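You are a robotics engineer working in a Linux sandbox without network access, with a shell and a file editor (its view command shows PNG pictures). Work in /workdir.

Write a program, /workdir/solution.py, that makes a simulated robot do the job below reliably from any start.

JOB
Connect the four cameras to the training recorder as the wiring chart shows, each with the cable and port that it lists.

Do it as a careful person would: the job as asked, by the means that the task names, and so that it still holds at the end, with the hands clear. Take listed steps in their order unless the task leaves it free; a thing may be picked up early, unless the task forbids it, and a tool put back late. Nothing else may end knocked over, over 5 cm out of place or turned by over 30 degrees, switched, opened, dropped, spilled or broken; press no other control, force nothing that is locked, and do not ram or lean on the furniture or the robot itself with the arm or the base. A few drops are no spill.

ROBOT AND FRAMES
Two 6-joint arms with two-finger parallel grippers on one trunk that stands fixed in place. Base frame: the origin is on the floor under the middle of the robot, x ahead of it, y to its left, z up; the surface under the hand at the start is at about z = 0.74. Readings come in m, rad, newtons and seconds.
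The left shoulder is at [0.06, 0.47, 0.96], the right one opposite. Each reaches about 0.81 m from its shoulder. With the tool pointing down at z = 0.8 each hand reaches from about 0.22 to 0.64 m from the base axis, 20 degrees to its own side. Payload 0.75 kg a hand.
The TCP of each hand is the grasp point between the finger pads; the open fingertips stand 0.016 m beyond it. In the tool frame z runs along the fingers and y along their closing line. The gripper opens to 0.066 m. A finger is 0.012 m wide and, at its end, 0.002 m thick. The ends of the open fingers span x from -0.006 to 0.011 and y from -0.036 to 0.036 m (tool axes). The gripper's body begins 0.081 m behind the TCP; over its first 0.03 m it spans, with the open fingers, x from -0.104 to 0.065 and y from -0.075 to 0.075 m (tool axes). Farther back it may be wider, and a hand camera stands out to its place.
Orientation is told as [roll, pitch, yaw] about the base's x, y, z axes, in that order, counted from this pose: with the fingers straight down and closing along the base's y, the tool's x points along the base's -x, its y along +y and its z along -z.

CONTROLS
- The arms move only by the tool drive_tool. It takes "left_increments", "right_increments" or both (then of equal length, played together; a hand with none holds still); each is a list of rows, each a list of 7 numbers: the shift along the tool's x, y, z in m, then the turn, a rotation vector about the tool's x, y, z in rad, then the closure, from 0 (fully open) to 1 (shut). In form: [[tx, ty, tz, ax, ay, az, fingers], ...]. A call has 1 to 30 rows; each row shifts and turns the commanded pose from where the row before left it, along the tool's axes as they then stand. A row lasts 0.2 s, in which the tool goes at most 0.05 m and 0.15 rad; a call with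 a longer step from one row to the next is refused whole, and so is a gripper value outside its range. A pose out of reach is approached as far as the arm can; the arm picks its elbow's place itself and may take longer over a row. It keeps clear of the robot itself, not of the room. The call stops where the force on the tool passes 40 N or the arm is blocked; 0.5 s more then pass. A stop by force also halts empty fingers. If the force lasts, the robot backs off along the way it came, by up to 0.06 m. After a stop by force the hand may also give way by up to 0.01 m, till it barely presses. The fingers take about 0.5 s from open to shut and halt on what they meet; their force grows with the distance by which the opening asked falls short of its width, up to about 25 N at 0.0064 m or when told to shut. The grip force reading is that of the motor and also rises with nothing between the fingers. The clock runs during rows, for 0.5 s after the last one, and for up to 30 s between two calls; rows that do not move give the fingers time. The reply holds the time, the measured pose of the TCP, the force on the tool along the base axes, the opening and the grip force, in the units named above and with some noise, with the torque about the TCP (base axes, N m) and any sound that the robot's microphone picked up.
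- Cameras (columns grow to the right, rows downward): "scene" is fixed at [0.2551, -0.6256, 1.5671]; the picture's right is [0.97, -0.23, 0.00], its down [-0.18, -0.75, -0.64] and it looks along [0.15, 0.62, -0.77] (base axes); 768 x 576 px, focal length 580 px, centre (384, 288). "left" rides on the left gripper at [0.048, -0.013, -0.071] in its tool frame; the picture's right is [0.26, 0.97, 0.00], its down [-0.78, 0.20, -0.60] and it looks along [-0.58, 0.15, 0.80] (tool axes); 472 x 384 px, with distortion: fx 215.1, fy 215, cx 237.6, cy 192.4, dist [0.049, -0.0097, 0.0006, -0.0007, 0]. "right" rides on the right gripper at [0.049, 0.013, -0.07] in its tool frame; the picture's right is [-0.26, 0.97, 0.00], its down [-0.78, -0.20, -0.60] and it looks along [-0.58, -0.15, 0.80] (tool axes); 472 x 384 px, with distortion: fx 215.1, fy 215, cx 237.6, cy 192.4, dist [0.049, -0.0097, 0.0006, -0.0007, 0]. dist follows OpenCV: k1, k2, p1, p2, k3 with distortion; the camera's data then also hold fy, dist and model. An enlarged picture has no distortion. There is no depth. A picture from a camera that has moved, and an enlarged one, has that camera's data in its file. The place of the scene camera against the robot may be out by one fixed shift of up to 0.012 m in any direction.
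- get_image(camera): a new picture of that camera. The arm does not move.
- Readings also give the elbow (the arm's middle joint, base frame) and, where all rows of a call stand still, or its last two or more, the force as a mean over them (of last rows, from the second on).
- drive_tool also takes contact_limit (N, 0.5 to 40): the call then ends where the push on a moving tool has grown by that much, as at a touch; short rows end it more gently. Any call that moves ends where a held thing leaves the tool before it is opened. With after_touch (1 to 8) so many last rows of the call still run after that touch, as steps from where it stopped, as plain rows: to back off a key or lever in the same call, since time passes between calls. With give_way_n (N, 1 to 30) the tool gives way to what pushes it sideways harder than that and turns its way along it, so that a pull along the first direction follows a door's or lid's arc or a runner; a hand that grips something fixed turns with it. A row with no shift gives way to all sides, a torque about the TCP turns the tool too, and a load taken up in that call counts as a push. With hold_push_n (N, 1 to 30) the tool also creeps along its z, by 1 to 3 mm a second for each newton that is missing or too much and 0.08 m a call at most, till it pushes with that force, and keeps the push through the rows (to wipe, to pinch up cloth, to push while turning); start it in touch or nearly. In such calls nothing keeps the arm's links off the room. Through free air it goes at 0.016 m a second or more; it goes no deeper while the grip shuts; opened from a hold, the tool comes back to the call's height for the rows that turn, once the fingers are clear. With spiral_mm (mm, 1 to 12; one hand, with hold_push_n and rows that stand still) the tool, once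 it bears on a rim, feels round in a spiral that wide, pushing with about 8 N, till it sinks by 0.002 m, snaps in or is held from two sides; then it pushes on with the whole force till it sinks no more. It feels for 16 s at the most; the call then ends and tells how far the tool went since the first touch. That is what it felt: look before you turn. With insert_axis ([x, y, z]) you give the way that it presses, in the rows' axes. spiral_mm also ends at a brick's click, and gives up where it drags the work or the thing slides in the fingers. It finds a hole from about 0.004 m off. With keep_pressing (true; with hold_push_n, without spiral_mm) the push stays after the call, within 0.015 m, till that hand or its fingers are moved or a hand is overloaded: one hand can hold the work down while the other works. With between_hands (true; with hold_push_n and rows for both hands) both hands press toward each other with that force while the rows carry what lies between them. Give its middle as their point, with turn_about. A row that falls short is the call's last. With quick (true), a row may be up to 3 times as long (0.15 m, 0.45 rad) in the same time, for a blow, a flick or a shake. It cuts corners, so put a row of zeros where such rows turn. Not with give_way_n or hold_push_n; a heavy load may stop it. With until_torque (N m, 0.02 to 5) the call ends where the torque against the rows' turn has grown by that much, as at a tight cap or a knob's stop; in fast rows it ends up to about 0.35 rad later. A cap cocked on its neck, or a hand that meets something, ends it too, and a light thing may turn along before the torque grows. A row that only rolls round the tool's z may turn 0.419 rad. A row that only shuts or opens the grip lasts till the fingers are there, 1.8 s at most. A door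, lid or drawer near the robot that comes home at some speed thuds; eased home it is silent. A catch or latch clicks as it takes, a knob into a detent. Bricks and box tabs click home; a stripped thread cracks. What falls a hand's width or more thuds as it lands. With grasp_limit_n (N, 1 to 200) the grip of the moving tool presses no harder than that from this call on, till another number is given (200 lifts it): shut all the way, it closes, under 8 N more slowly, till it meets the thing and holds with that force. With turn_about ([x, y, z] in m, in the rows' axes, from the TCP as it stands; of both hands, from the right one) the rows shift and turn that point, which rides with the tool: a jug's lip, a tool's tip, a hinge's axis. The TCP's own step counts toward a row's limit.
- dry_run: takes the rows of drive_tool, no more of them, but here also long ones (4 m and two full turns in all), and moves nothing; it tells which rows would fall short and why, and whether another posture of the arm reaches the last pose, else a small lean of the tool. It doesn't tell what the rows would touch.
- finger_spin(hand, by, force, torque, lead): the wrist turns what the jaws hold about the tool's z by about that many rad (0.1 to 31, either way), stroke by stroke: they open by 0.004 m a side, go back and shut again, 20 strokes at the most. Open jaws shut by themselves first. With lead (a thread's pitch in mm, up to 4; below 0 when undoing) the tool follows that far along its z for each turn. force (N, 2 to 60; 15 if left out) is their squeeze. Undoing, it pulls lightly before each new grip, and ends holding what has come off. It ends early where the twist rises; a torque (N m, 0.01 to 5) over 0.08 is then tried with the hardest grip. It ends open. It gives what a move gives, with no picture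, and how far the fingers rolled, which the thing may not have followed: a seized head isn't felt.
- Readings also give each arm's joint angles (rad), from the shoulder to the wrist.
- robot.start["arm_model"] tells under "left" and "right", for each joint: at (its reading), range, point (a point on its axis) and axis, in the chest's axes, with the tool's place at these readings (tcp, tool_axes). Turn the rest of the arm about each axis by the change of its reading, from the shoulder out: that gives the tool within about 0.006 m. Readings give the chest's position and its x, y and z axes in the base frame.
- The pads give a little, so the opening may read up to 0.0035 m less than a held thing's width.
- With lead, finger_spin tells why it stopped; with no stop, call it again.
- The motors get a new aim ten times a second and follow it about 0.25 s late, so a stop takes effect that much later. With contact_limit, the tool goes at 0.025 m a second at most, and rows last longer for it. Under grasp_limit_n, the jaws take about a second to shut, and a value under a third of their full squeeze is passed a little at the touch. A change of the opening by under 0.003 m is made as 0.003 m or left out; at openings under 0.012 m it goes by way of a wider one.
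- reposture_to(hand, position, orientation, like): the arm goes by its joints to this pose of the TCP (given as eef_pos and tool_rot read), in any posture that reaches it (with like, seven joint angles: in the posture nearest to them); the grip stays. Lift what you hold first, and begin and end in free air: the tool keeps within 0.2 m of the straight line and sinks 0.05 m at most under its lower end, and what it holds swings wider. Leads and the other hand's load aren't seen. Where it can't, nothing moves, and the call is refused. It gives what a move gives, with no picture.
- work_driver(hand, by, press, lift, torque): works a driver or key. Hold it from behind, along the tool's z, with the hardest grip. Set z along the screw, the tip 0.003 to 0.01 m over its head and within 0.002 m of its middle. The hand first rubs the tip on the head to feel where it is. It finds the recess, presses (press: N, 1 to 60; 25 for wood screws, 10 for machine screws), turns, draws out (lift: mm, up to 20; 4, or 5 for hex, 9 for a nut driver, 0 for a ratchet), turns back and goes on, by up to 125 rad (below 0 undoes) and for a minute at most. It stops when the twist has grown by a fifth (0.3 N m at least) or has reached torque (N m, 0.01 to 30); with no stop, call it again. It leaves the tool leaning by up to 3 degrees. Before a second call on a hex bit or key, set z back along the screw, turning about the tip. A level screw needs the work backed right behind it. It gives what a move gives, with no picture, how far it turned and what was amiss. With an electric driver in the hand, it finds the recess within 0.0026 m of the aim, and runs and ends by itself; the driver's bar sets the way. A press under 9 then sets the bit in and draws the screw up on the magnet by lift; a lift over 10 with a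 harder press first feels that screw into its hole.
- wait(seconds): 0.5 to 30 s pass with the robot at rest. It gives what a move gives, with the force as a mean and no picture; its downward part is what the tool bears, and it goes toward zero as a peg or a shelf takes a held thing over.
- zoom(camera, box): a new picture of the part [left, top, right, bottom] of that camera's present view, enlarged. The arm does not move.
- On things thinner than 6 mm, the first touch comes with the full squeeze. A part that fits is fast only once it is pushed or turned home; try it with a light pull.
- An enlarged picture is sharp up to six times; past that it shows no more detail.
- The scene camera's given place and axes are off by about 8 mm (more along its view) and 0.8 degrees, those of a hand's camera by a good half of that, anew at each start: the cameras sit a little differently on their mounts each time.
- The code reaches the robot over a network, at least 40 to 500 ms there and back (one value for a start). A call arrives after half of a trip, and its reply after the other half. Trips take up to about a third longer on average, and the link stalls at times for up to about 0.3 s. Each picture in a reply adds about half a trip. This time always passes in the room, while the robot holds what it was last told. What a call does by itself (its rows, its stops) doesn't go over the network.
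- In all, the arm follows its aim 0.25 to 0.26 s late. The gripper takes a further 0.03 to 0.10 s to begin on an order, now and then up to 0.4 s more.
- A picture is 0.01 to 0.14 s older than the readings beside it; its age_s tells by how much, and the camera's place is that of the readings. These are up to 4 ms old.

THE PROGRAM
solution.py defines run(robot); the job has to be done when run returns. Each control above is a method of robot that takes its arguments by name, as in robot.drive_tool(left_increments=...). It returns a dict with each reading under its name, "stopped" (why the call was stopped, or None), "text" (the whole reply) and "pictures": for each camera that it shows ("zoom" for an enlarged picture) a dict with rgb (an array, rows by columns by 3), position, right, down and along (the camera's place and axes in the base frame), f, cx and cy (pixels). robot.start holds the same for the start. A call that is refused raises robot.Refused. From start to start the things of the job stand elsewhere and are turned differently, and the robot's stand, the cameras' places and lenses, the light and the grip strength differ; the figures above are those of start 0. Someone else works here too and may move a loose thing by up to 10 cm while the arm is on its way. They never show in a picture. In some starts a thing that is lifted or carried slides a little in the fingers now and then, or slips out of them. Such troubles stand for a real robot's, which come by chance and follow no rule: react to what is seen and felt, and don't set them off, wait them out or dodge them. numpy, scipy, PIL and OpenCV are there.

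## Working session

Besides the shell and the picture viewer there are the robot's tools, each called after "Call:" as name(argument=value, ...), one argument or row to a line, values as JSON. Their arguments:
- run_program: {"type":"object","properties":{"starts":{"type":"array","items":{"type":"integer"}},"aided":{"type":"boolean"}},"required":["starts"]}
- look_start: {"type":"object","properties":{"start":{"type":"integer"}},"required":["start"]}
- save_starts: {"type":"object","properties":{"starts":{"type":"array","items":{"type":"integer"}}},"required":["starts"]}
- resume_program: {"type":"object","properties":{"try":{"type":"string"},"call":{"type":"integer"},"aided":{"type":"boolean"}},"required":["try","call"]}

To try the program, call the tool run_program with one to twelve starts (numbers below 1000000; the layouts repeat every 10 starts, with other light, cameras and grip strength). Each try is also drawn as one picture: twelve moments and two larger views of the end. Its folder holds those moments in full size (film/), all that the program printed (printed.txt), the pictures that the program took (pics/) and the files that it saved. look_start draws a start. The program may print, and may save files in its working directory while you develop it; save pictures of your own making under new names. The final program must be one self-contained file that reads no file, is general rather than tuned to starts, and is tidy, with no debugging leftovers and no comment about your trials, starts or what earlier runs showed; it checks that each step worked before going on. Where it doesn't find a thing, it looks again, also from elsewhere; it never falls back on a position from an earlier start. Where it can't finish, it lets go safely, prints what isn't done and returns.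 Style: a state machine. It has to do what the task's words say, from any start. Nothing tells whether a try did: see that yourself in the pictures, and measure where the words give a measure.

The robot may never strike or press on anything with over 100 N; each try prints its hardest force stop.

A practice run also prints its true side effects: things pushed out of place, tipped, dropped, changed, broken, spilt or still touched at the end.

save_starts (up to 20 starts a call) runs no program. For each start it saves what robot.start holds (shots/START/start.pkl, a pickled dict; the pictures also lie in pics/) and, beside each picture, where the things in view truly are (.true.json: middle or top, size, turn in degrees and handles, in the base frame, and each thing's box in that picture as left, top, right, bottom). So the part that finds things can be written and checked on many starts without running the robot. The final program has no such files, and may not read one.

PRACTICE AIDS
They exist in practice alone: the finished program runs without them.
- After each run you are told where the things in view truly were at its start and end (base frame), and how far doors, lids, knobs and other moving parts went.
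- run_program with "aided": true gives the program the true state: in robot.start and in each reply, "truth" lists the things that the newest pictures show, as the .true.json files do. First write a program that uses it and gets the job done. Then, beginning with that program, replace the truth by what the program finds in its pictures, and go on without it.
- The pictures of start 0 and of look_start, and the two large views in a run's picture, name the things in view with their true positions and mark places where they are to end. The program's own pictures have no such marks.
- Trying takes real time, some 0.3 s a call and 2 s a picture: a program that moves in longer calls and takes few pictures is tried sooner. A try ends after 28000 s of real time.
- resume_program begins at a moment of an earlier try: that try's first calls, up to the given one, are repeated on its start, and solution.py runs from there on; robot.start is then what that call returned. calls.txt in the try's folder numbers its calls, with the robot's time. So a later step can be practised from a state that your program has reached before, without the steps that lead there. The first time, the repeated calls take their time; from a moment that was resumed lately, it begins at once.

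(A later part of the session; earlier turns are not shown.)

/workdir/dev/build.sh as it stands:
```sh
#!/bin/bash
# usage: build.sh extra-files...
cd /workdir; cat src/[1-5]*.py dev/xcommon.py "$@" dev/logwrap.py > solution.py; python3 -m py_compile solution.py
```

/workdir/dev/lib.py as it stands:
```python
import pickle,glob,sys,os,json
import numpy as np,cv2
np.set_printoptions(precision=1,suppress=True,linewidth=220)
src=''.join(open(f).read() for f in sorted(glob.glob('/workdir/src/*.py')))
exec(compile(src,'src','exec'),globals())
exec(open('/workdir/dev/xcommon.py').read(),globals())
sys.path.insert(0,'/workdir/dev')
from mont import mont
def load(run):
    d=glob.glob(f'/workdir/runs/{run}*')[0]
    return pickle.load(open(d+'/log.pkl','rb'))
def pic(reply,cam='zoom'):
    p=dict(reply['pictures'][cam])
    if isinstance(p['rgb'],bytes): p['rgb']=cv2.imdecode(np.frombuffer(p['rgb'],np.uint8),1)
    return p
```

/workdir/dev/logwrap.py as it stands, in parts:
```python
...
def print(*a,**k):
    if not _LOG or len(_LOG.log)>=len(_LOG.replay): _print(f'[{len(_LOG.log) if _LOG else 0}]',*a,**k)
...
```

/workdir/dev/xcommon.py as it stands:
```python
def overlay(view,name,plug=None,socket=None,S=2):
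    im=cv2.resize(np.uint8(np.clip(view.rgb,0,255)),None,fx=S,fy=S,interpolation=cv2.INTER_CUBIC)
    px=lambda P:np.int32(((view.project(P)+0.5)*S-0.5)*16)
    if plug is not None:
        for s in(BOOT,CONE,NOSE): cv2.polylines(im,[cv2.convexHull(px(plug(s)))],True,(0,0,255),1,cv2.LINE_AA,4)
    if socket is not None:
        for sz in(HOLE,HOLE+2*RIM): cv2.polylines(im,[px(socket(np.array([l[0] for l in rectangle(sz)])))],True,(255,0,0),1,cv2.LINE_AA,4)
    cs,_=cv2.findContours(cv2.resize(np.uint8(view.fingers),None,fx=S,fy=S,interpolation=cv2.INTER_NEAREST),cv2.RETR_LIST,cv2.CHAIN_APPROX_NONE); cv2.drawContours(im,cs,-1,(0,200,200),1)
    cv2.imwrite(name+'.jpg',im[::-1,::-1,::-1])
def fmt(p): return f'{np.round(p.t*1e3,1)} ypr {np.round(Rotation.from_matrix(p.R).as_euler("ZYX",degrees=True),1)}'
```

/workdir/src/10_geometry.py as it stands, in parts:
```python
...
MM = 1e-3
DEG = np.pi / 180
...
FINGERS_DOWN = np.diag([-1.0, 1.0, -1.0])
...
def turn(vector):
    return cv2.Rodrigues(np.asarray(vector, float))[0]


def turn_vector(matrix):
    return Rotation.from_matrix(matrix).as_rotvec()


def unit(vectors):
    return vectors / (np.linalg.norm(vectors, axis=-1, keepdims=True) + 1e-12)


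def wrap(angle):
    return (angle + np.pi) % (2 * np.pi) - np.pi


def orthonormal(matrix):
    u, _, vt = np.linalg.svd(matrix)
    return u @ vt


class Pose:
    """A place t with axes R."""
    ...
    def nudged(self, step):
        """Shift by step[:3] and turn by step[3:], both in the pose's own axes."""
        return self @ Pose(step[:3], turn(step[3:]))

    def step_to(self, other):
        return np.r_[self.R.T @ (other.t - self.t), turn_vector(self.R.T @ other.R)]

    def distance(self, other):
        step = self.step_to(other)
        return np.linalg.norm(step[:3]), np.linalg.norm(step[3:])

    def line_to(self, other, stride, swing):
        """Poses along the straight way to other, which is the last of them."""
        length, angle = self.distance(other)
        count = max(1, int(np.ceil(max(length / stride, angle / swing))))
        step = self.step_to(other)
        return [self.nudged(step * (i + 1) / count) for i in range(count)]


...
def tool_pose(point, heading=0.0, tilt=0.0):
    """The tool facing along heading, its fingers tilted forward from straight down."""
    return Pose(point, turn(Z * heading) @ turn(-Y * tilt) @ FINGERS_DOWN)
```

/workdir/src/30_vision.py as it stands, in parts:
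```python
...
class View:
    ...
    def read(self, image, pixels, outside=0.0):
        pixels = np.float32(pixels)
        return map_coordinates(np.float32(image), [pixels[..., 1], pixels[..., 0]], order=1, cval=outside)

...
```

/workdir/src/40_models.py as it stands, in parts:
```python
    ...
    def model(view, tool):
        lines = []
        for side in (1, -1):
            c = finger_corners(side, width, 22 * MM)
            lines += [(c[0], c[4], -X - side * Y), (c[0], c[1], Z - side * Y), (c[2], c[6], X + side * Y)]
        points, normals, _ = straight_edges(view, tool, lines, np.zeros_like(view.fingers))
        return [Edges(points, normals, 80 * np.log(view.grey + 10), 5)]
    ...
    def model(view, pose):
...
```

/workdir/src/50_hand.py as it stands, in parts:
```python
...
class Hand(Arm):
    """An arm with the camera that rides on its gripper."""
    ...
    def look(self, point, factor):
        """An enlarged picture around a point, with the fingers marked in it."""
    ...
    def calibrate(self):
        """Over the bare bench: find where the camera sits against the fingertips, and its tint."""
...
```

View /workdir/start0/pics/000_scene.png

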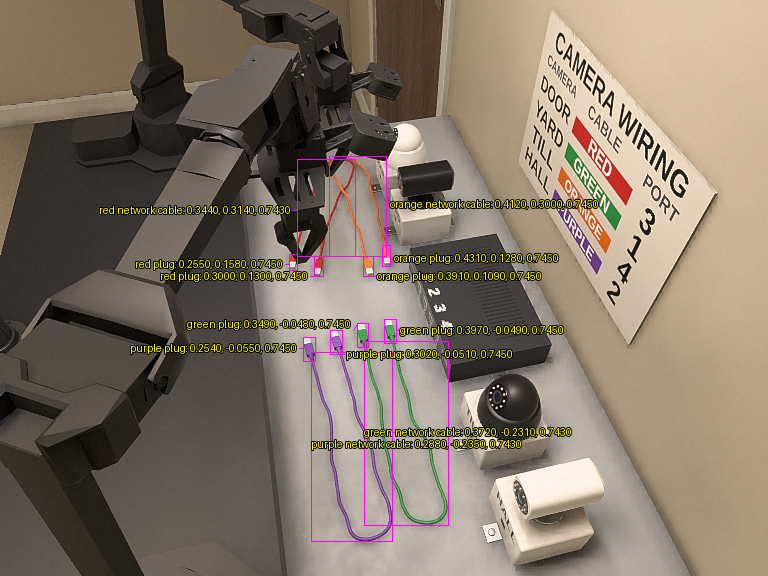

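```bash
cd /workdir; cat dev/mont.py dev/plot.py; for r in runs/*; do echo $r $(ls $r | wc -l) $(ls $r/pics | wc -l); done; ls runs/003_start0 runs/004_start0 runs/005_start5| head -80; cat dev/e2.py dev/e3.py; cat shots/0/pics/000_scene.true.json | head -120
```

```text
import sys,numpy as np
from PIL import Image,ImageDraw
def mont(ims,out,cols=3,scale=1.0,labels=None):
    ims=[Image.fromarray(np.ascontiguousarray(i)) if isinstance(i,np.ndarray) else i for i in ims]
    ims=[i.convert('RGB').resize((int(i.width*scale),int(i.height*scale)),Image.LANCZOS) for i in ims]
    w=max(i.width for i in ims);h=max(i.height for i in ims)
    M=Image.new('RGB',(w*cols,h*((len(ims)+cols-1)//cols)))
    for k,i in enumerate(ims):
        M.paste(i,(w*(k%cols),h*(k//cols)))
        if labels: ImageDraw.Draw(M).text((w*(k%cols)+3,h*(k//cols)+3),str(labels[k]),fill=(255,255,0))
    M.save(out)
if __name__=='__main__':
    out,cols,scale,rot=sys.argv[1:5]
    fs=sys.argv[5:]
    mont([Image.open(f).rotate(int(rot)) for f in fs],out,int(cols),float(scale),[f.split('/')[-1] for f in fs])
import numpy as np,cv2
COL=[(200,0,0),(0,140,0),(0,0,220),(200,0,200),(0,160,200),(100,100,100),(0,0,0)]
def plot(series,title='',w=520,h=330,eq=False):
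    im=np.full((h,w,3),255,np.uint8)
    xs=np.concatenate([np.asarray(s[0],float) for s in series]); ys=np.concatenate([np.asarray(s[1],float) for s in series])
    x0,x1,y0,y1=xs.min(),xs.max()+1e-9,ys.min(),ys.max()+1e-9
    if eq:
        s=max((x1-x0)/(w-60),(y1-y0)/(h-45)); x1=x0+s*(w-60); y1=y0+s*(h-45)
    P=lambda x,y:(int(45+(x-x0)/(x1-x0)*(w-60)),int(h-25-(y-y0)/(y1-y0)*(h-45)))
    for a,b,ver in((x0,x1,1),(y0,y1,0)):
        st=10**np.floor(np.log10((b-a)/4)); st*=next(k for k in(1,2,5,10) if (b-a)/(st*k)<=10)
        for v in np.arange(np.ceil(a/st)*st,b,st):
            p,q=(P(v,y0),P(v,y1)) if ver else (P(x0,v),P(x1,v))
            cv2.line(im,p,q,(225,225,225)); cv2.putText(im,f'{v:.4g}',(p[0]-10,h-8) if ver else (2,p[1]+4),0,.35,(0,0,0))
    for k,s in enumerate(series):
        pts=[P(x,y) for x,y in zip(s[0],s[1])]
        if len(s)<3: cv2.polylines(im,[np.int32(pts)],False,COL[k%7],1,cv2.LINE_AA)
        for p in pts: cv2.circle(im,p,2,COL[k%7],-1)
    cv2.putText(im,title,(50,14),0,.45,(0,0,0)); return im
runs/002_start1 1 6
runs/003_start0 7 22
runs/004_start0 7 196
runs/005_start5 7 48
runs/006_start0 7 42
runs/007_start0 32 50
runs/008_start0 7 6
runs/009_start0 18 30
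runs/010_start0 50 72
runs/011_start0 24 18
runs/012_start0 26 46
runs/013_start0 27 26
runs/014_start0 30 32
runs/015_start0 7 6
runs/016_start0 46 64
runs/003_start0:
calls.txt
film
film.png
log.pkl
pics
printed.txt
solution.py

runs/004_start0:
calls.txt
film
film.png
log.pkl
pics
printed.txt
solution.py

runs/005_start5:
calls.txt
film
film.png
log.pkl
pics
printed.txt
solution.py
def run(robot):
    x=X(robot)
    try:
        x.go('right',[0.33,-0.35,1.05],ypr())
        x.go('left',[0.33,0.0,0.95],ypr())
        for p,R in [([0.36,0.0,0.87],ypr(0,20)),([0.38,-0.03,0.82],ypr(-10,35)),([0.39,0.06,0.83],ypr(-30,30)),([0.41,0.02,0.80],ypr(0,25))]:
            x.go('left',p,R,tail=2)
            x.call('get_image',camera='left')
            x.call('zoom',camera='left',box=zbox(236,150,2))
        P=np.array([0.41,0.02,0.80]);R=ypr(0,25)
        for ax in range(3):
            cur=0
            for tgt in [1,2,3,4,6,8,10,12,11,10,9,8,7,6,5,4,3,2,1,0,-2,-4,-6,-5,-4,-3,-2,-1,0]:
                p=P.copy();p[ax]+=tgt*1e-3
                x.go('left',p,R,tail=1)
                x.call('zoom',tag=f'step {ax} {tgt}',camera='left',box=zbox(236,150,2))
        for i in range(4):
            x.call('wait',seconds=2); print(x.pose('left')[0])
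    finally:
        x.save()
def run(robot):
    x=X(robot)
    sc=robot.start['pictures']['scene']
    def zs(P,z,tag=''):
        u,v=proj(sc,P)[0]; x.call('zoom',tag=tag,camera='scene',box=zbox(u,v,z,768,576))
    try:
        x.go('left',[0.33,0.35,1.05],ypr())
        x.go('right',[0.33,-0.25,0.95],ypr(),tail=2)
        zs([0.34,-0.25,1.03],1.6)
        zs([0.33,-0.25,0.965],6)
        x.go('right',[0.33,-0.25,0.95],ypr(90),tail=2)
        zs([0.33,-0.25,1.0],2.5)
        x.grip['right']=0.79
        x.go('right',[0.33,-0.25,0.95],ypr(90),tail=4)
        zs([0.33,-0.25,1.0],2.5)
        zs([0.33,-0.25,0.965],6)
        x.go('right',[0.33,-0.25,0.95],ypr(0,-30),tail=2)
        for g in [0.79,1,0.6,0.4,0]:
            x.grip['right']=g
            x.go('right',*x.cmd['right'],tail=4)
            x.call('get_image',camera='right')
            x.call('zoom',camera='right',box=zbox(236,140,2))
        x.go('right',[0.2,-0.45,1.2],ypr(0,0),tail=2)
        x.call('get_image',camera='scene')
        for P,z in [([0.57,-0.33,0.81],2.2),([0.57,-0.2,0.81],2.5),([0.57,0.2,0.81],4),([0.57,0.33,0.81],4),([0.55,0,0.77],3)]: zs(P,z)
    finally:
        x.save()
{"time_s": 0.0, "things": [{"name": "red network cable", "centre": [0.344, 0.314, 0.743], "corners": [[0.262, 0.18, 0.745], [0.306, 0.153, 0.745], [0.422, 0.427, 0.742], [0.379, 0.443, 0.742]], "top_z": 0.745, "box": [297, 159, 355, 256]}, {"name": "red plug", "centre": [0.255, 0.158, 0.745], "size": [0.014, 0.011, 0.047], "yaw": 163.0, "tilt": 90, "foot_top_z": [0.74, 0.751], "box": [289, 254, 297, 270]}, {"name": "red plug", "centre": [0.3, 0.13, 0.745], "size": [0.014, 0.011, 0.047], "yaw": 163.0, "tilt": 90, "foot_top_z": [0.74, 0.751], "box": [314, 256, 323, 276]}, {"name": "green network cable", "centre": [0.372, -0.231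, 0.743], "corners": [[0.349, -0.071, 0.745], [0.354, -0.369, 0.742], [0.4, -0.37, 0.742], [0.397, -0.073, 0.745]], "top_z": 0.745, "box": [364, 341, 448, 525]}, {"name": "green plug", "centre": [0.349, -0.048, 0.745], "size": [0.014, 0.011, 0.047], "yaw": -2.0, "tilt": 90, "foot_top_z": [0.74, 0.751], "box": [357, 323, 368, 347]}, {"name": "green plug", "centre": [0.397, -0.049, 0.745], "size": [0.014, 0.011, 0.047], "yaw": -2.0, "tilt": 90, "foot_top_z": [0.74, 0.751], "box": [384, 319, 396, 343]}, {"name": "orange network cable", "centre": [0.412, 0.3, 0.745], "corners": [[0.382, 0.438, 0.748], [0.392, 0.133, 0.745], [0.434, 0.151, 0.745], [0.42, 0.438, 0.746]], "top_z": 0.748, "box": [329, 156, 386, 256]}, {"name": "orange plug", "centre": [0.391, 0.109, 0.745], "size": [0.014, 0.011, 0.047], "yaw": 179.0, "tilt": 90, "foot_top_z": [0.74, 0.751], "box": [363, 256, 373, 276]}, {"name": "orange plug", "centre": [0.431, 0.128, 0.745], "size": [0.014, 0.011, 0.047], "yaw": 174.0, "tilt": 90, "foot_top_z": [0.74, 0.751], "box": [382, 245, 390, 266]}, {"name": "purple network cable", "centre": [0.288, -0.235, 0.743], "corners": [[0.256, -0.078, 0.745], [0.274, -0.376, 0.742], [0.319, -0.371, 0.742], [0.304, -0.075, 0.745]], "top_z": 0.745, "box": [311, 352, 392, 541]}, {"name": "purple plug", "centre": [0.254, -0.055, 0.745], "size": [0.014, 0.011, 0.047], "yaw": 4.0, "tilt": 90, "foot_top_z": [0.74, 0.751], "box": [303, 337, 315, 361]}, {"name": "purple plug", "centre": [0.302, -0.051, 0.745], "size": [0.014, 0.011, 0.047], "yaw": 4.0, "tilt": 90, "foot_top_z": [0.74, 0.751], "box": [330, 330, 342, 354]}]}
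```

```bash
cd /workdir; cat dev/e1.py; ls runs/003_start0/pics | grep png; python3 dev/mont.py /tmp/m.jpg 4 0.7 0 runs/003_start0/pics/*.png; python3 - <<'E'
import json,glob
for s in range(10):
    t=json.load(open(f'/workdir/shots/{s}/pics/000_scene.true.json'))
    print(s,' | '.join(f"{x['name'][:3]} {x['centre'][0]:.3f},{x['centre'][1]:.3f},{(x['yaw']+90+180)%360-180:.0f}" for x in t['things'] if 'plug' in x['name']))
E
```

```text
def run(robot):
    x=X(robot)
    try:
        o=x.go('right',[0.33,-0.35,1.05],ypr())
        print(o['text']); print(o.keys())
        for i in range(3): x.go('right',*x.cmd['right'])
        o=x.go('left',[0.33,0.0,0.95],ypr())
        o=x.go('left',[0.38,0.0,0.85],ypr(0,30))
        o=x.call('get_image',camera='left'); print(o['text']); print(o.keys())
        o=x.call('zoom',camera='left',box=[118,60,354,252]); print(o['text']); print({k:v for k,v in o['pictures']['zoom'].items() if k!='rgb'},o['pictures']['zoom']['rgb'].shape)
        o=x.go('left',[0.42,0.03,0.80],ypr(0,35))
        o=x.call('zoom',camera='left',box=[118,60,354,252])
        o=x.go('left',[0.40,0.2,0.82],ypr(0,35))
        o=x.call('zoom',camera='left',box=[118,60,354,252])
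        o=x.go('left',[0.40,0.33,0.82],ypr(0,35))
        o=x.call('zoom',camera='left',box=[118,60,354,252])
        o=x.go('left',[0.36,0.2,0.9],ypr(-90,0))
        o=x.go('left',[0.39,0.13,0.79],ypr(-90,30))
        o=x.call('zoom',camera='left',box=[118,60,354,252])
        o=x.call('dry_run',left_increments=x.rows('left',np.array([0.15,0.13,0.79]),ypr(-90,30))); print(o['text'])
        o=x.call('wait',seconds=0.5); print(o['text'])
        o=x.call('get_image',camera='scene')
        o=x.call('zoom',camera='scene',box=[300,200,556,392]); print({k:v for k,v in o['pictures']['zoom'].items() if k!='rgb'},o['pictures']['zoom']['rgb'].shape)
    finally:
        x.save()
000_left.png
000_right.png
000_scene.png
008_left.png
009_zoom.png
012_zoom.png
014_zoom.png
016_zoom.png
020_zoom.png
023_scene.png
024_zoom.png
0 red 0.255,0.158,-107 | red 0.300,0.130,-107 | gre 0.349,-0.048,88 | gre 0.397,-0.049,88 | ora 0.391,0.109,-91 | ora 0.431,0.128,-96 | pur 0.254,-0.055,94 | pur 0.302,-0.051,94
1 red 0.213,0.150,-95 | red 0.260,0.146,-95 | gre 0.292,0.003,95 | gre 0.340,0.008,92 | ora 0.305,0.084,-56 | ora 0.345,0.110,-56 | pur 0.208,-0.122,102 | pur 0.242,-0.141,113
2 red 0.202,0.155,-110 | red 0.247,0.139,-110 | gre 0.335,-0.089,105 | gre 0.381,-0.077,105 | ora 0.409,0.171,-128 | ora 0.411,0.126,-117 | pur 0.206,-0.161,122 | pur 0.246,-0.135,122
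3 red 0.221,0.047,-94 | red 0.269,0.046,-93 | gre 0.359,-0.030,75 | gre 0.395,-0.035,71 | ora 0.394,0.105,-66 | ora 0.437,0.125,-63 | pur 0.196,-0.071,98 | pur 0.241,-0.078,97
4 red 0.247,0.072,-110 | red 0.292,0.055,-110 | gre 0.406,-0.057,74 | gre 0.454,-0.069,72 | ora 0.391,0.163,-108 | ora 0.436,0.148,-109 | pur 0.239,-0.085,97 | pur 0.283,-0.091,95
5 red 0.297,0.169,-104 | red 0.344,0.157,-104 | gre 0.439,-0.039,87 | gre 0.487,-0.041,87 | ora 0.401,0.094,-97 | ora 0.448,0.088,-97 | pur 0.350,-0.088,74 | pur 0.397,-0.101,74
6 red 0.280,0.184,-116 | red 0.323,0.163,-116 | gre 0.385,-0.072,123 | gre 0.425,-0.046,123 | ora 0.392,0.085,-57 | ora 0.432,0.111,-57 | pur 0.306,0.006,72 | pur 0.351,-0.009,72
7 red 0.222,0.079,-98 | red 0.270,0.072,-98 | gre 0.393,-0.043,128 | gre 0.431,-0.013,128 | ora 0.380,0.119,-95 | ora 0.428,0.115,-95 | pur 0.232,-0.177,91 | pur 0.280,-0.176,91
8 red 0.194,0.064,-115 | red 0.237,0.043,-115 | gre 0.314,0.004,89 | gre 0.362,0.003,89 | ora 0.373,0.203,-106 | ora 0.419,0.189,-106 | pur 0.253,-0.061,81 | pur 0.300,-0.068,81
9 red 0.184,0.150,-93 | red 0.227,0.155,-97 | gre 0.375,-0.149,102 | gre 0.422,-0.139,102 | ora 0.380,0.107,-66 | ora 0.422,0.128,-62 | pur 0.291,-0.017,80 | pur 0.338,-0.026,80
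```

View /tmp/m.jpg

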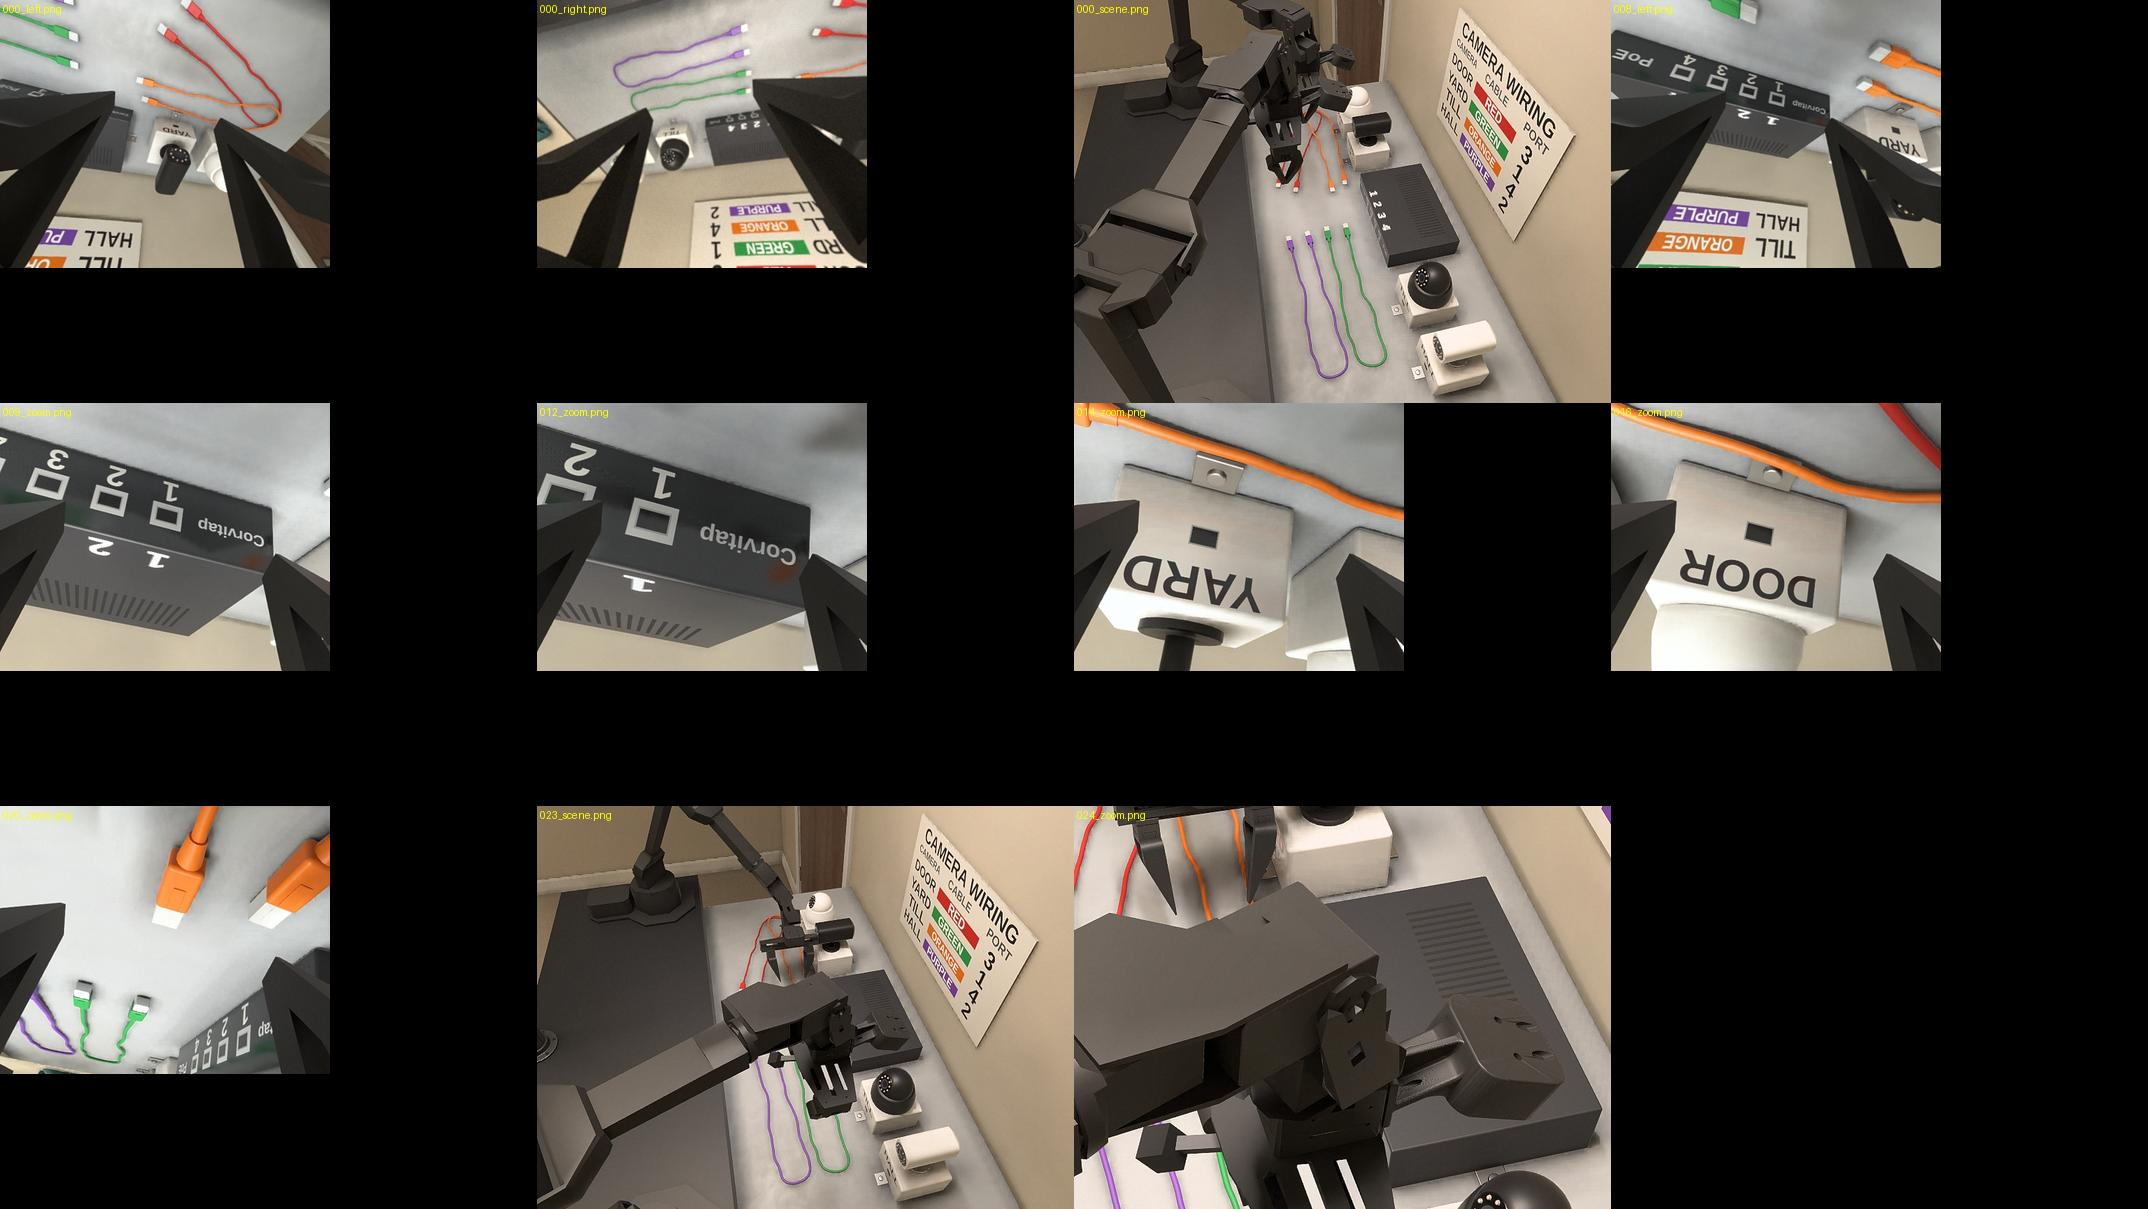

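```bash
cd /workdir; cp -r src dev/src_ctx2; python3 - <<'E'
import pickle,numpy as np
np.set_printoptions(precision=4,suppress=True,linewidth=200)
for s in (0,1,5,13,17):
    st=pickle.load(open(f'shots/{s}/start.pkl','rb'))
    m=st['arm_model']['left']
    print(s,st['chest position'],np.array(st['chest axes'])[0],np.array(m['point'])[:2].ravel(),st['left_eef_pos'],st['right_eef_pos'])
print(np.array(m['point']),m['at'])
E
cat > src/20_arm.py <<'E'
# ---------------------------------------------------------------- arms

FULL_OPENING = 0.066
JOINTS = [0, 1, 3, 4, 5, 6]
UPPER_ARM, UPPER_ARM_LEAN, FOREARM, WRIST_TO_TCP = 0.3059, 0.196, 0.3, 0.1997
LONGEST_REACH = 0.597
JOINT_STIFFNESS = np.array([172, 1060, 908, 50, 148, 42])


class Chain:
    """Kinematics of one arm."""

    def __init__(self, model, chest):
        self.zero = np.array(model['at'])[JOINTS]
        self.limits = np.array(model['range'])[JOINTS]
        self.points = chest(np.array(model['point'])[JOINTS])
        self.axes = unit(np.array(model['axis'])[JOINTS] @ chest.R.T)
        self.tool = chest @ Pose(model['tcp'], orthonormal(np.array(model['tool_axes']).T))
        self.shoulder = self.points[1]

    def forward(self, q):
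        """The tool's pose and its Jacobian."""
        R, t, axes, points = np.eye(3), np.zeros(3), [], []
        for axis, point, angle in zip(self.axes, self.points, q - self.zero):
            axes.append(R @ axis)
            points.append(R @ point + t)
            joint = turn(axis * angle)
            t, R = t + R @ (point - joint @ point), R @ joint
        tool = Pose(t, R) @ self.tool
        return tool, np.vstack([np.cross(axes, tool.t - np.array(points)).T, np.transpose(axes)])

    def solve(self, pose, q):
        """The joint angles near q that give the pose, or None."""
        for _ in range(30):
            tool, J = self.forward(q)
            error = np.r_[pose.t - tool.t, turn_vector(pose.R @ tool.R.T)]
            if np.abs(error).max() < 1e-5:
                return q
            step = np.linalg.solve(J.T @ J + 1e-6 * np.eye(6), J.T @ error)
            q = q + step * min(1.0, 0.4 / np.abs(step).max())
        return None

    def posture(self, pose, spare=0.0):
        """The elbow-up joint angles for the pose, or None if it is not within easy reach."""
        x, y, z = pose(-Z * WRIST_TO_TCP) - self.shoulder
        length, azimuth, slope = np.linalg.norm([x, y, z]), np.arctan2(y, x), np.arctan2(np.hypot(x, y), z)
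        if length > LONGEST_REACH - spare or np.hypot(x, y) < 0.12:
            return None
        upper = slope - np.arccos((UPPER_ARM ** 2 + length ** 2 - FOREARM ** 2) / (2 * UPPER_ARM * length))
        fore = slope + np.arccos((FOREARM ** 2 + length ** 2 - UPPER_ARM ** 2) / (2 * FOREARM * length))
        R, way = (turn(Z * azimuth) @ turn(Y * fore)).T @ pose.R, np.sign(self.axes[0, 2])
        q = np.array([way * azimuth, upper - UPPER_ARM_LEAN, fore - upper + UPPER_ARM_LEAN,
                      way * np.arctan2(R[1, 2], R[0, 2]), np.arccos(np.clip(R[2, 2], -1, 1)),
                      way * np.arctan2(R[2, 1], -R[2, 0])])
        room = np.minimum(q - self.limits[:, 0], self.limits[:, 1] - q).min()
        return q if room > 0.05 + 10 * spare and q[4] > 0.3 and abs(q[3]) < 2 else None

    def swing(self, start, goal, stride):
        """Poses along the straight way to the goal, turning the way round that the wrist can."""
        headings = []
        for pose in (start, goal):
            x, y, _ = pose(-Z * WRIST_TO_TCP) - self.shoulder
            azimuth = np.arctan2(y, x)
            headings.append(azimuth + wrap(np.arctan2(-pose.R[0, 1], pose.R[1, 1]) - azimuth))
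        sweep = headings[1] - headings[0]
        step = start.step_to(Pose(goal.t, turn(-Z * sweep) @ goal.R))
        count = int(max(np.linalg.norm(step[:3]) / stride, (abs(sweep) + np.linalg.norm(step[3:])) / 0.12)) + 1
        poses = [start.nudged(step * (i + 1) / count) for i in range(count)]
        return [Pose(pose.t, turn(Z * sweep * (i + 1) / count) @ pose.R) for i, pose in enumerate(poses)]


class Arm:
    """One arm with its gripper. Its joints are soft and stick within a band around their aim,
    so a fine move leads each joint by the edge of that band, and by more where it has to push."""

    def __init__(self, robot, side, readings):
        self.robot, self.side, self.readings = robot, side, readings
        self.sign = 1 if side == 'left' else -1
        chest = Pose(readings['chest position'], np.array(readings['chest axes']).T)
        self.chain = Chain(readings['arm_model'][side], chest)
        self.aim = self.pose
        self.closure = float(np.clip(1 - self.width / FULL_OPENING, 0, 1))
        self.band = np.array([8, 40, 9, 5, 6, 6]) * 1e-3
        self.centre, self.strain, self.last_way = np.zeros((3, 6))

    @property
    def pose(self):
        R = Rotation.from_euler('xyz', self.readings[self.side + '_tool_rot']).as_matrix()
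        return Pose(self.readings[self.side + '_eef_pos'], R @ FINGERS_DOWN)

    @property
    def joints(self):
        rough = np.array(self.readings[self.side + '_joint angles'])[JOINTS]
        fine = self.chain.solve(self.pose, rough)
        return rough if fine is None else fine

    @property
    def width(self):
        return self.readings[self.side + '_width']

    @property
    def lead(self):
        """How far each joint's aim is ahead of the joint."""
        q = self.joints
        aimed = self.chain.solve(self.aim, q)
        return self.centre.copy() if aimed is None else aimed - q

    def drive(self, aims, rest=0):
        """Pass through the aims, then rest for some rows; True if nothing stopped the arm."""
        aims = [pose for a, b in zip([self.aim] + aims, aims) for pose in a.line_to(b, 0.045, 0.14)]
        aims += (aims[-1:] or [self.aim]) * rest
        for first in range(0, len(aims), 30):
            rows = []
            for aim in aims[first:first + 30]:
                step = np.round(self.aim.step_to(aim), 4)
                rows.append([*map(float, step), self.closure])
                self.aim = self.aim.nudged(step)
            self.readings.update(self.robot.drive_tool(**{self.side + '_increments': rows}))
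            if self.readings['stopped']:
                self.aim, self.strain = self.pose, np.zeros(6)
                return False
        return True

    def open_to(self, width, rest=3):
        self.closure = round(float(np.clip(1 - width / FULL_OPENING, 0, 1)), 3)
        self.drive([], rest)

    def follow(self, poses, force=np.zeros(3), at=np.zeros(3)):
        """Pass through the poses, pushing with a force (base axes) at a point of the tool."""
        q, aims = self.joints, []
        lead = np.clip(self.lead - self.strain, self.centre - self.band / 2, self.centre + self.band / 2)
        self.strain = self.chain.forward(q)[1].T @ np.r_[force, np.cross(self.pose.R @ at, force)] / JOINT_STIFFNESS
        for pose in poses:
            after = self.chain.solve(pose, q)
            if after is None:
                return False
            lead = np.where(np.abs(after - q) > 2e-4, self.centre + np.sign(after - q) * self.band / 2, lead)
            if not aims:
                aims.append(self.chain.forward(q + lead + self.strain)[0])
            aims.append(self.chain.forward(after + lead + self.strain)[0])
            q = after
        return self.drive(aims, rest=1)

    def move(self, poses):
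        """Follow the poses through free air, and learn from where the joints come to rest."""
        start = self.joints
        if not self.follow(poses):
            return False
        before = self.chain.solve(poses[-2], self.joints) if len(poses) > 1 else start
        if before is not None:
            self.learn_band(self.joints - before, self.joints - start)
        return True

    def glide(self, goal, stride=0.012):
        return self.move(self.pose.line_to(goal, stride, 0.08))

    def learn_band(self, last_step, whole_step):
        """A joint that moved rests at an edge of its band; one that did not, within it."""
        lead = self.lead
        way = np.where((np.abs(last_step) > 1e-3) & (np.abs(whole_step) > 1e-3), np.sign(last_step), 0)
        if way[1] * self.last_way[1] < 0 and np.abs(whole_step).max() < 0.15:
            surprise = way[1] * (lead[1] - self.centre[1]) - self.band[1] / 2
            self.band[1] = np.clip(self.band[1] + 0.6 * surprise, 0.01, 0.08)
        within = np.clip(self.centre, lead - self.band / 2, lead + self.band / 2)
        self.centre = np.clip(np.where(way, lead - way * self.band / 2, within), -0.03, 0.03)
        self.last_way = np.where(way, way, self.last_way)

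    def measure_band(self):
        """Rock all joints to and fro in free air."""
        q, leads = self.joints, []
        for way in (1, -1, 1):
            goal = self.chain.forward(q + way * np.array([3, 5, -4, 3, 3, 3]) * 0.01)[0]
            self.drive(self.aim.line_to(goal, 0.02, 0.1), rest=3)
            leads.append(self.lead)
        self.band = np.clip(np.abs(leads[2] - leads[1]), 0.002, 0.08)
        self.centre = (leads[2] + leads[1]) / 2

    def place(self, goal, tolerance=1.2 * MM, tries=3):
        """Bring the tool's reading close to the goal; False if something stops it."""
        for _ in range(tries):
            if not self.glide(goal):
                return False
            length, angle = self.pose.distance(goal)
            if length < tolerance and angle < tolerance * 20:
                break
        return True


# ---------------------------------------------------------------- keeping clear

def lattice(xs, ys, zs):
    return np.stack(np.meshgrid(xs, ys, zs), -1).reshape(-1, 3)


GRIPPER = np.vstack([
    lattice([-30, 30], np.linspace(-75, 75, 7), [-75, -110]),
    lattice([-95], [-28, 0, 28], [-105]), lattice([-105], [-28, 0, 28], [-130]), lattice([-62], [-20, 20], [-90]),
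    lattice([65], [-25, 0, 25], [-68, -92]), lattice([-42, 42], [-42, 0, 42], [-150, -200, -240]),
    lattice([-2, 8], [-14, 14], [16]), lattice([-11, 14], [-26, 26], [-12]), lattice([-20, 20], [-38, 38], [-40])]) * MM
STAND = (Pose(), [-1, -1, 0], [0.15, 1, 0.88])


class Room:
    """The boxes that the grippers keep clear of, each as a pose and two corners."""

    def __init__(self):
        self.boxes = [STAND]

    def clearance(self, tool, outline=GRIPPER):
        points, gaps = tool(outline), []
        for pose, low, high in self.boxes:
            local = (points - pose.t) @ pose.R
            gaps.append(np.maximum(low - local, local - high).max(1).min())
        return min(gaps)
E
python3 - <<'E'
exec(open('/workdir/dev/lib.py').read())
np.set_printoptions(precision=3,suppress=True,linewidth=200)
st=pickle.load(open('/workdir/shots/3/start.pkl','rb'))
for side in('left','right'):
    a=Arm(None,side,st); print(a.chain.shoulder,a.joints,a.chain.posture(a.pose))
    for p in (tool_pose([.33,0,.76],1.2,.4),tool_pose([.4,.1*a.sign,1.05],0,80*DEG),tool_pose([.24,.26*a.sign,1.08],0,0.05)):
        q=a.chain.posture(p); print(q, None if q is None else a.chain.forward(q)[0].distance(p))
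E
```

```text
0 [-0.0, 0.0001, 0.9601] [1. 0. 0.] [ 0.06   0.47  -0.048  0.06   0.47   0.   ] [0.3337, 0.1199, 1.0068] [0.263, -0.1229, 1.0916]
1 [0.0, -0.0, 0.9599] [1. 0. 0.] [ 0.06   0.47  -0.048  0.06   0.47   0.   ] [0.2642, 0.1206, 1.0682] [0.3728, -0.1892, 1.0082]
5 [-0.0, -0.0001, 0.9599] [1. 0. 0.] [ 0.06   0.47  -0.048  0.06   0.47   0.   ] [0.2682, 0.1103, 1.0791] [0.2621, -0.123, 1.0834]
13 [0.0, 0.0001, 0.96] [1. 0. 0.] [ 0.06   0.47  -0.048  0.06   0.47   0.   ] [0.2676, 0.1121, 1.0843] [0.3264, -0.1381, 1.0535]
17 [-0.0001, 0.0001, 0.9601] [1. 0. 0.] [ 0.06   0.47  -0.048  0.06   0.47   0.   ] [0.2731, 0.0979, 1.0836] [0.3319, -0.1239, 1.0351]
[[ 0.06    0.47   -0.048 ]
 [ 0.06    0.47    0.    ]
 [ 0.06    0.47    0.    ]
 [ 0.1272  0.3527  0.2743]
 [ 0.2254  0.1815  0.307 ]
 [ 0.2744  0.0959  0.3233]
 [ 0.2738  0.097   0.2186]] [1.05034, 0.26197, 0.0, 1.14476, 0.00035, 1.74707, 1.04842]
[0.06 0.47 0.96] [0.908 0.308 1.213 0.    1.636 0.907] [ 0.908  0.307  1.214 -0.     1.635  0.908]
None None
[ 1.201  0.266  1.824 -1.599  1.165  2.063] (np.float64(9.812753922814849e-05), np.float64(0.0010936945119147754))
[ 0.891 -0.293  1.813 -0.039  1.59   0.889] (np.float64(0.00016574083466800178), np.float64(0.0011504151915027868))
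[ 0.06 -0.47  0.96] [0.908 0.306 1.348 0.001 1.499 0.905] [ 0.908  0.306  1.349 -0.     1.498  0.906]
[ 1.024  0.722  1.585  0.159  0.444 -0.306] (np.float64(7.921121604805809e-05), np.float64(0.0011639410108793108))
[ 1.201  0.266  1.824 -1.599  1.165  2.063] (np.float64(0.00012027262915852861), np.float64(0.0011815225514976656))
[ 0.891 -0.293  1.813 -0.039  1.59   0.889] (np.float64(9.342932496828193e-05), np.float64(0.0011507384567472818))
```

```bash
cd /workdir; wc -l src/*.py; tail -5 src/20_arm.py; ls dev/src_ctx2
cat > dev/e15.py <<'E'
def run(robot):
    rd=dict(robot.start); L,R=Hand(robot,'left',rd),Hand(robot,'right',rd)
    def go(h,p):
        h.drive(h.chain.swing(h.aim,p,0.035),rest=2); print(h.side,'at',fmt(h.pose),np.round(h.pose.distance(p),4))
    for h in (L,R):
        go(h,tool_pose([.24,.26*h.sign,1.08],0,3*DEG))
    for h in (L,R):
        s=h.sign
        go(h,tool_pose([.33,.12*s,.9],0,-10*DEG))
        h.measure_band(); print('band',h.band*1e3,h.centre*1e3)
        print('cal',h.calibrate(),h.offset*1e3,h.white)
        go(h,tool_pose([.30,.22*s,.92],0,33*DEG))
        for y in (.38,.2,.0): h.look(np.array([.49,y*s,.775]),2.2); print('far',h.side,y)
        go(h,tool_pose([.36,.06*s,1.05],0,80*DEG))
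        h.look(np.array([.7,-.04,1.0]),1.5); print('chart',h.side)
        go(h,tool_pose([.24,.26*s,1.08],0,3*DEG))
        for y in (.0,.3): h.look(np.array([.32,y*s,.74]),2.6); print('over',h.side,y)
    h=L
    go(h,tool_pose([.3,.1,.86],-90*DEG,25*DEG))
    room=Room()
    for hd,tilt,roll,z in ((-90,25,0,.757),(-90,25,-20,.757),(-90,25,20,.757),(-90,0,0,.757),(-130,25,0,.757),(-50,-30,0,.757),(0,25,0,.757),(-90,25,0,.85)):
        Rm=turn(Z*hd*DEG)@turn(X*roll*DEG)@turn(-Y*tilt*DEG)@FINGERS_DOWN
        xs=np.arange(.29,.145,-.005); ps=[Pose([x,.1,z],Rm) for x in xs]
        rows=[[*map(float,a.step_to(b)),0.6] for a,b in zip([h.aim]+ps,ps)]
        o=robot.dry_run(left_increments=rows)
        print(hd,tilt,roll,z,'model x0',round(.29-room.clearance(ps[0]),3),o['text'][:260].replace('\n',' / '))
E
dev/build.sh dev/e15.py
```

```text
   88 src/10_geometry.py
  214 src/20_arm.py
  147 src/30_vision.py
  183 src/40_models.py
   56 src/50_hand.py
  688 total
        points, gaps = tool(outline), []
        for pose, low, high in self.boxes:
            local = (points - pose.t) @ pose.R
            gaps.append(np.maximum(low - local, local - high).max(1).min())
        return min(gaps)
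10_geometry.py
20_arm.py
30_vision.py
40_models.py
50_hand.py
```

Call:
run_program(
  starts=[1],
)

```text
start 1: the program ran to its end; ended at 51 s after 39 calls; force stops 0; side effects: none; picture: runs/017_start1/film.png
truly, at the start (base frame, m): red network cable middle [0.252, 0.33, 0.743]; red plug middle [0.213, 0.15, 0.745], turned 175.0 degrees; red plug middle [0.26, 0.146, 0.745], turned 175.0 degrees; green network cable middle [0.324, -0.177, 0.744]; green plug middle [0.292, 0.003, 0.745], turned 5.0 degrees; green plug middle [0.34, 0.008, 0.745], turned 2.0 degrees; orange network cable middle [0.307, 0.268, 0.743]; orange plug middle [0.305, 0.084, 0.745], turned -146.0 degrees; orange plug middle [0.345, 0.11, 0.745], turned -146.0 degrees; purple network cable middle [0.266, -0.307, 0.744]; purple plug middle [0.208, -0.122, 0.745], turned 12.0 degrees; purple plug middle [0.242, -0.141, 0.745], turned 23.0 degrees
truly, at the end (base frame, m): red network cable middle [0.252, 0.33, 0.743]; red plug middle [0.213, 0.15, 0.745], turned 175.0 degrees; red plug middle [0.26, 0.146, 0.745], turned 175.0 degrees; green network cable middle [0.324, -0.177, 0.744]; green plug middle [0.292, 0.003, 0.745], turned 5.0 degrees; green plug middle [0.34, 0.008, 0.745], turned 2.0 degrees; orange network cable middle [0.307, 0.268, 0.743]; orange plug middle [0.305, 0.084, 0.745], turned -146.0 degrees; orange plug middle [0.345, 0.11, 0.745], turned -146.0 degrees; purple network cable middle [0.266, -0.307, 0.744]; purple plug middle [0.208, -0.122, 0.745], turned 12.0 degrees; purple plug middle [0.242, -0.141, 0.745], turned 23.0 degrees
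179.7] [0.003 0.009]
[20] band [ 5.228 38.77  15.757  6.139  7.813  5.918] [-0.028 -7.427 -0.984  2.47   1.79  -1.671]
[21] cal True [-0.318 -1.805 -2.608] [0.995 1.014 0.991]
[22] right at [ 301.2 -219.9  916.6] ypr [-180.    32.8 -179. ] [0.004 0.018]
[23] far right 0.38
[24] far right 0.2
[25] far right 0.0
[26] right at [ 359.1  -63.8 1051.4] ypr [-177.3   80.1 -177.4] [0.004 0.008]
[27] chart right
[28] right at [ 239.5 -258.6 1073.5] ypr [-179.8    2.8 -179.1] [0.007 0.015]
[29] over right 0.0
[30] over right 0.3
[31] left at [297.1 100.5 863.4] ypr [ 89.8  25.  179.9] [0.004 0.003]
[32] -90 25 0 0.757 model x0 0.225 left hand would fall short: row 10, 11, 12, 13, 14, 15, 16, 17, 18, 19, 20, 21, 22, 23, 24, 25, 26, 27, 28, 29 (row 10: the arm would meet the robot's body; short by 0.006 m and 0.0 rad; no clear posture reaches the last pose from here)
[33] -90 25 -20 0.757 model x0 0.202 left hand would fall short: row 16, 17, 18, 19, 20, 21, 22, 23, 24, 25, 26, 27, 28, 29 (row 16: the arm would meet the robot's body; short by 0.006 m and 0.0 rad; no clear posture reaches the last pose from here)
[34] -90 25 20 0.757 model x0 0.259 left hand would fall short: row 4, 5, 6, 7, 8, 9, 10, 11, 12, 13, 14, 15, 16, 17, 18, 19, 20, 21, 22, 23, 24, 25, 26, 27, 28, 29 (row 4: the arm would meet the robot's body; short by 0.004 m and 0.0 rad; no clear posture reaches the last pose from here)
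[35] -90 0 0 0.757 model x0 0.225 left hand would fall short: row 13, 14, 15, 16, 17, 18, 19, 20, 21, 22, 23, 24, 25, 26, 27, 28, 29 (row 13: the arm would meet the robot's body; short by 0.006 m and 0.0 rad; no clear posture reaches the last pose from here)
[36] -130 25 0 0.757 model x0 0.205 left hand would fall short: row 16, 17, 18, 19, 20, 21, 22, 23, 24, 25, 26, 27, 28, 29 (row 16: the arm would meet the robot's body; short by 0.007 m and 0.0 rad; no clear posture reaches the last pose from here)
[37] -50 -30 0 0.757 model x0 0.2 left hand would fall short: row 16, 17, 18, 19, 20, 21, 22, 23, 24, 25, 26, 27, 28, 29 (row 16: the arm would meet the robot's body; short by 0.006 m and 0.0 rad; no clear posture reaches the last pose from here)
[38] 0 25 0 0.757 model x0 0.251 left hand would fall short: row 6, 7, 8, 9, 10, 11, 12, 13, 14, 15, 16, 17, 18, 19, 20, 21, 22, 23, 24, 25, 26, 27, 28, 29 (row 6: the arm would meet the robot's body; short by 0.005 m and 0.0 rad; no clear posture reaches the last pose from here)
[39] -90 25 0 0.85 model x0 0.225 every row is in reach
```

```bash
cd /workdir; head -20 runs/017_start1/printed.txt; python3 dev/mont.py /tmp/m.jpg 4 1 180 runs/017_start1/pics/*zoom.png
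```

```text
[1] left at [ 239.5  258.5 1077.5] ypr [180.    2.6 179.9] [0.003 0.008]
[2] right at [ 241.8 -256.7 1077. ] ypr [-179.7    2.9 -179.9] [0.005 0.005]
[3] left at [328.9 121.1 903. ] ypr [-179.9   -9.7 -179.9] [0.003 0.006]
[6] band [ 4.343 36.097 10.641  6.686  7.386  5.161] [ 0.904 -7.87  -0.942 -4.031  2.32   0.408]
[7] cal True [1.797 1.325 7.726] [1.02  1.012 0.968]
[8] left at [300.9 220.4 916.3] ypr [179.8  32.5 179.2] [0.004 0.015]
[9] far left 0.38
[10] far left 0.2
[11] far left 0.0
[12] left at [ 360.1   62.4 1051.5] ypr [-178.5   79.6 -178.9] [0.003 0.011]
[13] chart left
[14] left at [ 239.7  259.6 1074.2] ypr [-179.9    2.7  179.7] [0.006 0.008]
[15] over left 0.0
[16] over left 0.3
[17] right at [ 328.6 -120.9  902.3] ypr [-179.9   -9.6 -179.7] [0.003 0.009]
[20] band [ 5.228 38.77  15.757  6.139  7.813  5.918] [-0.028 -7.427 -0.984  2.47   1.79  -1.671]
[21] cal True [-0.318 -1.805 -2.608] [0.995 1.014 0.991]
[22] right at [ 301.2 -219.9  916.6] ypr [-180.    32.8 -179. ] [0.004 0.018]
[23] far right 0.38
[24] far right 0.2
```

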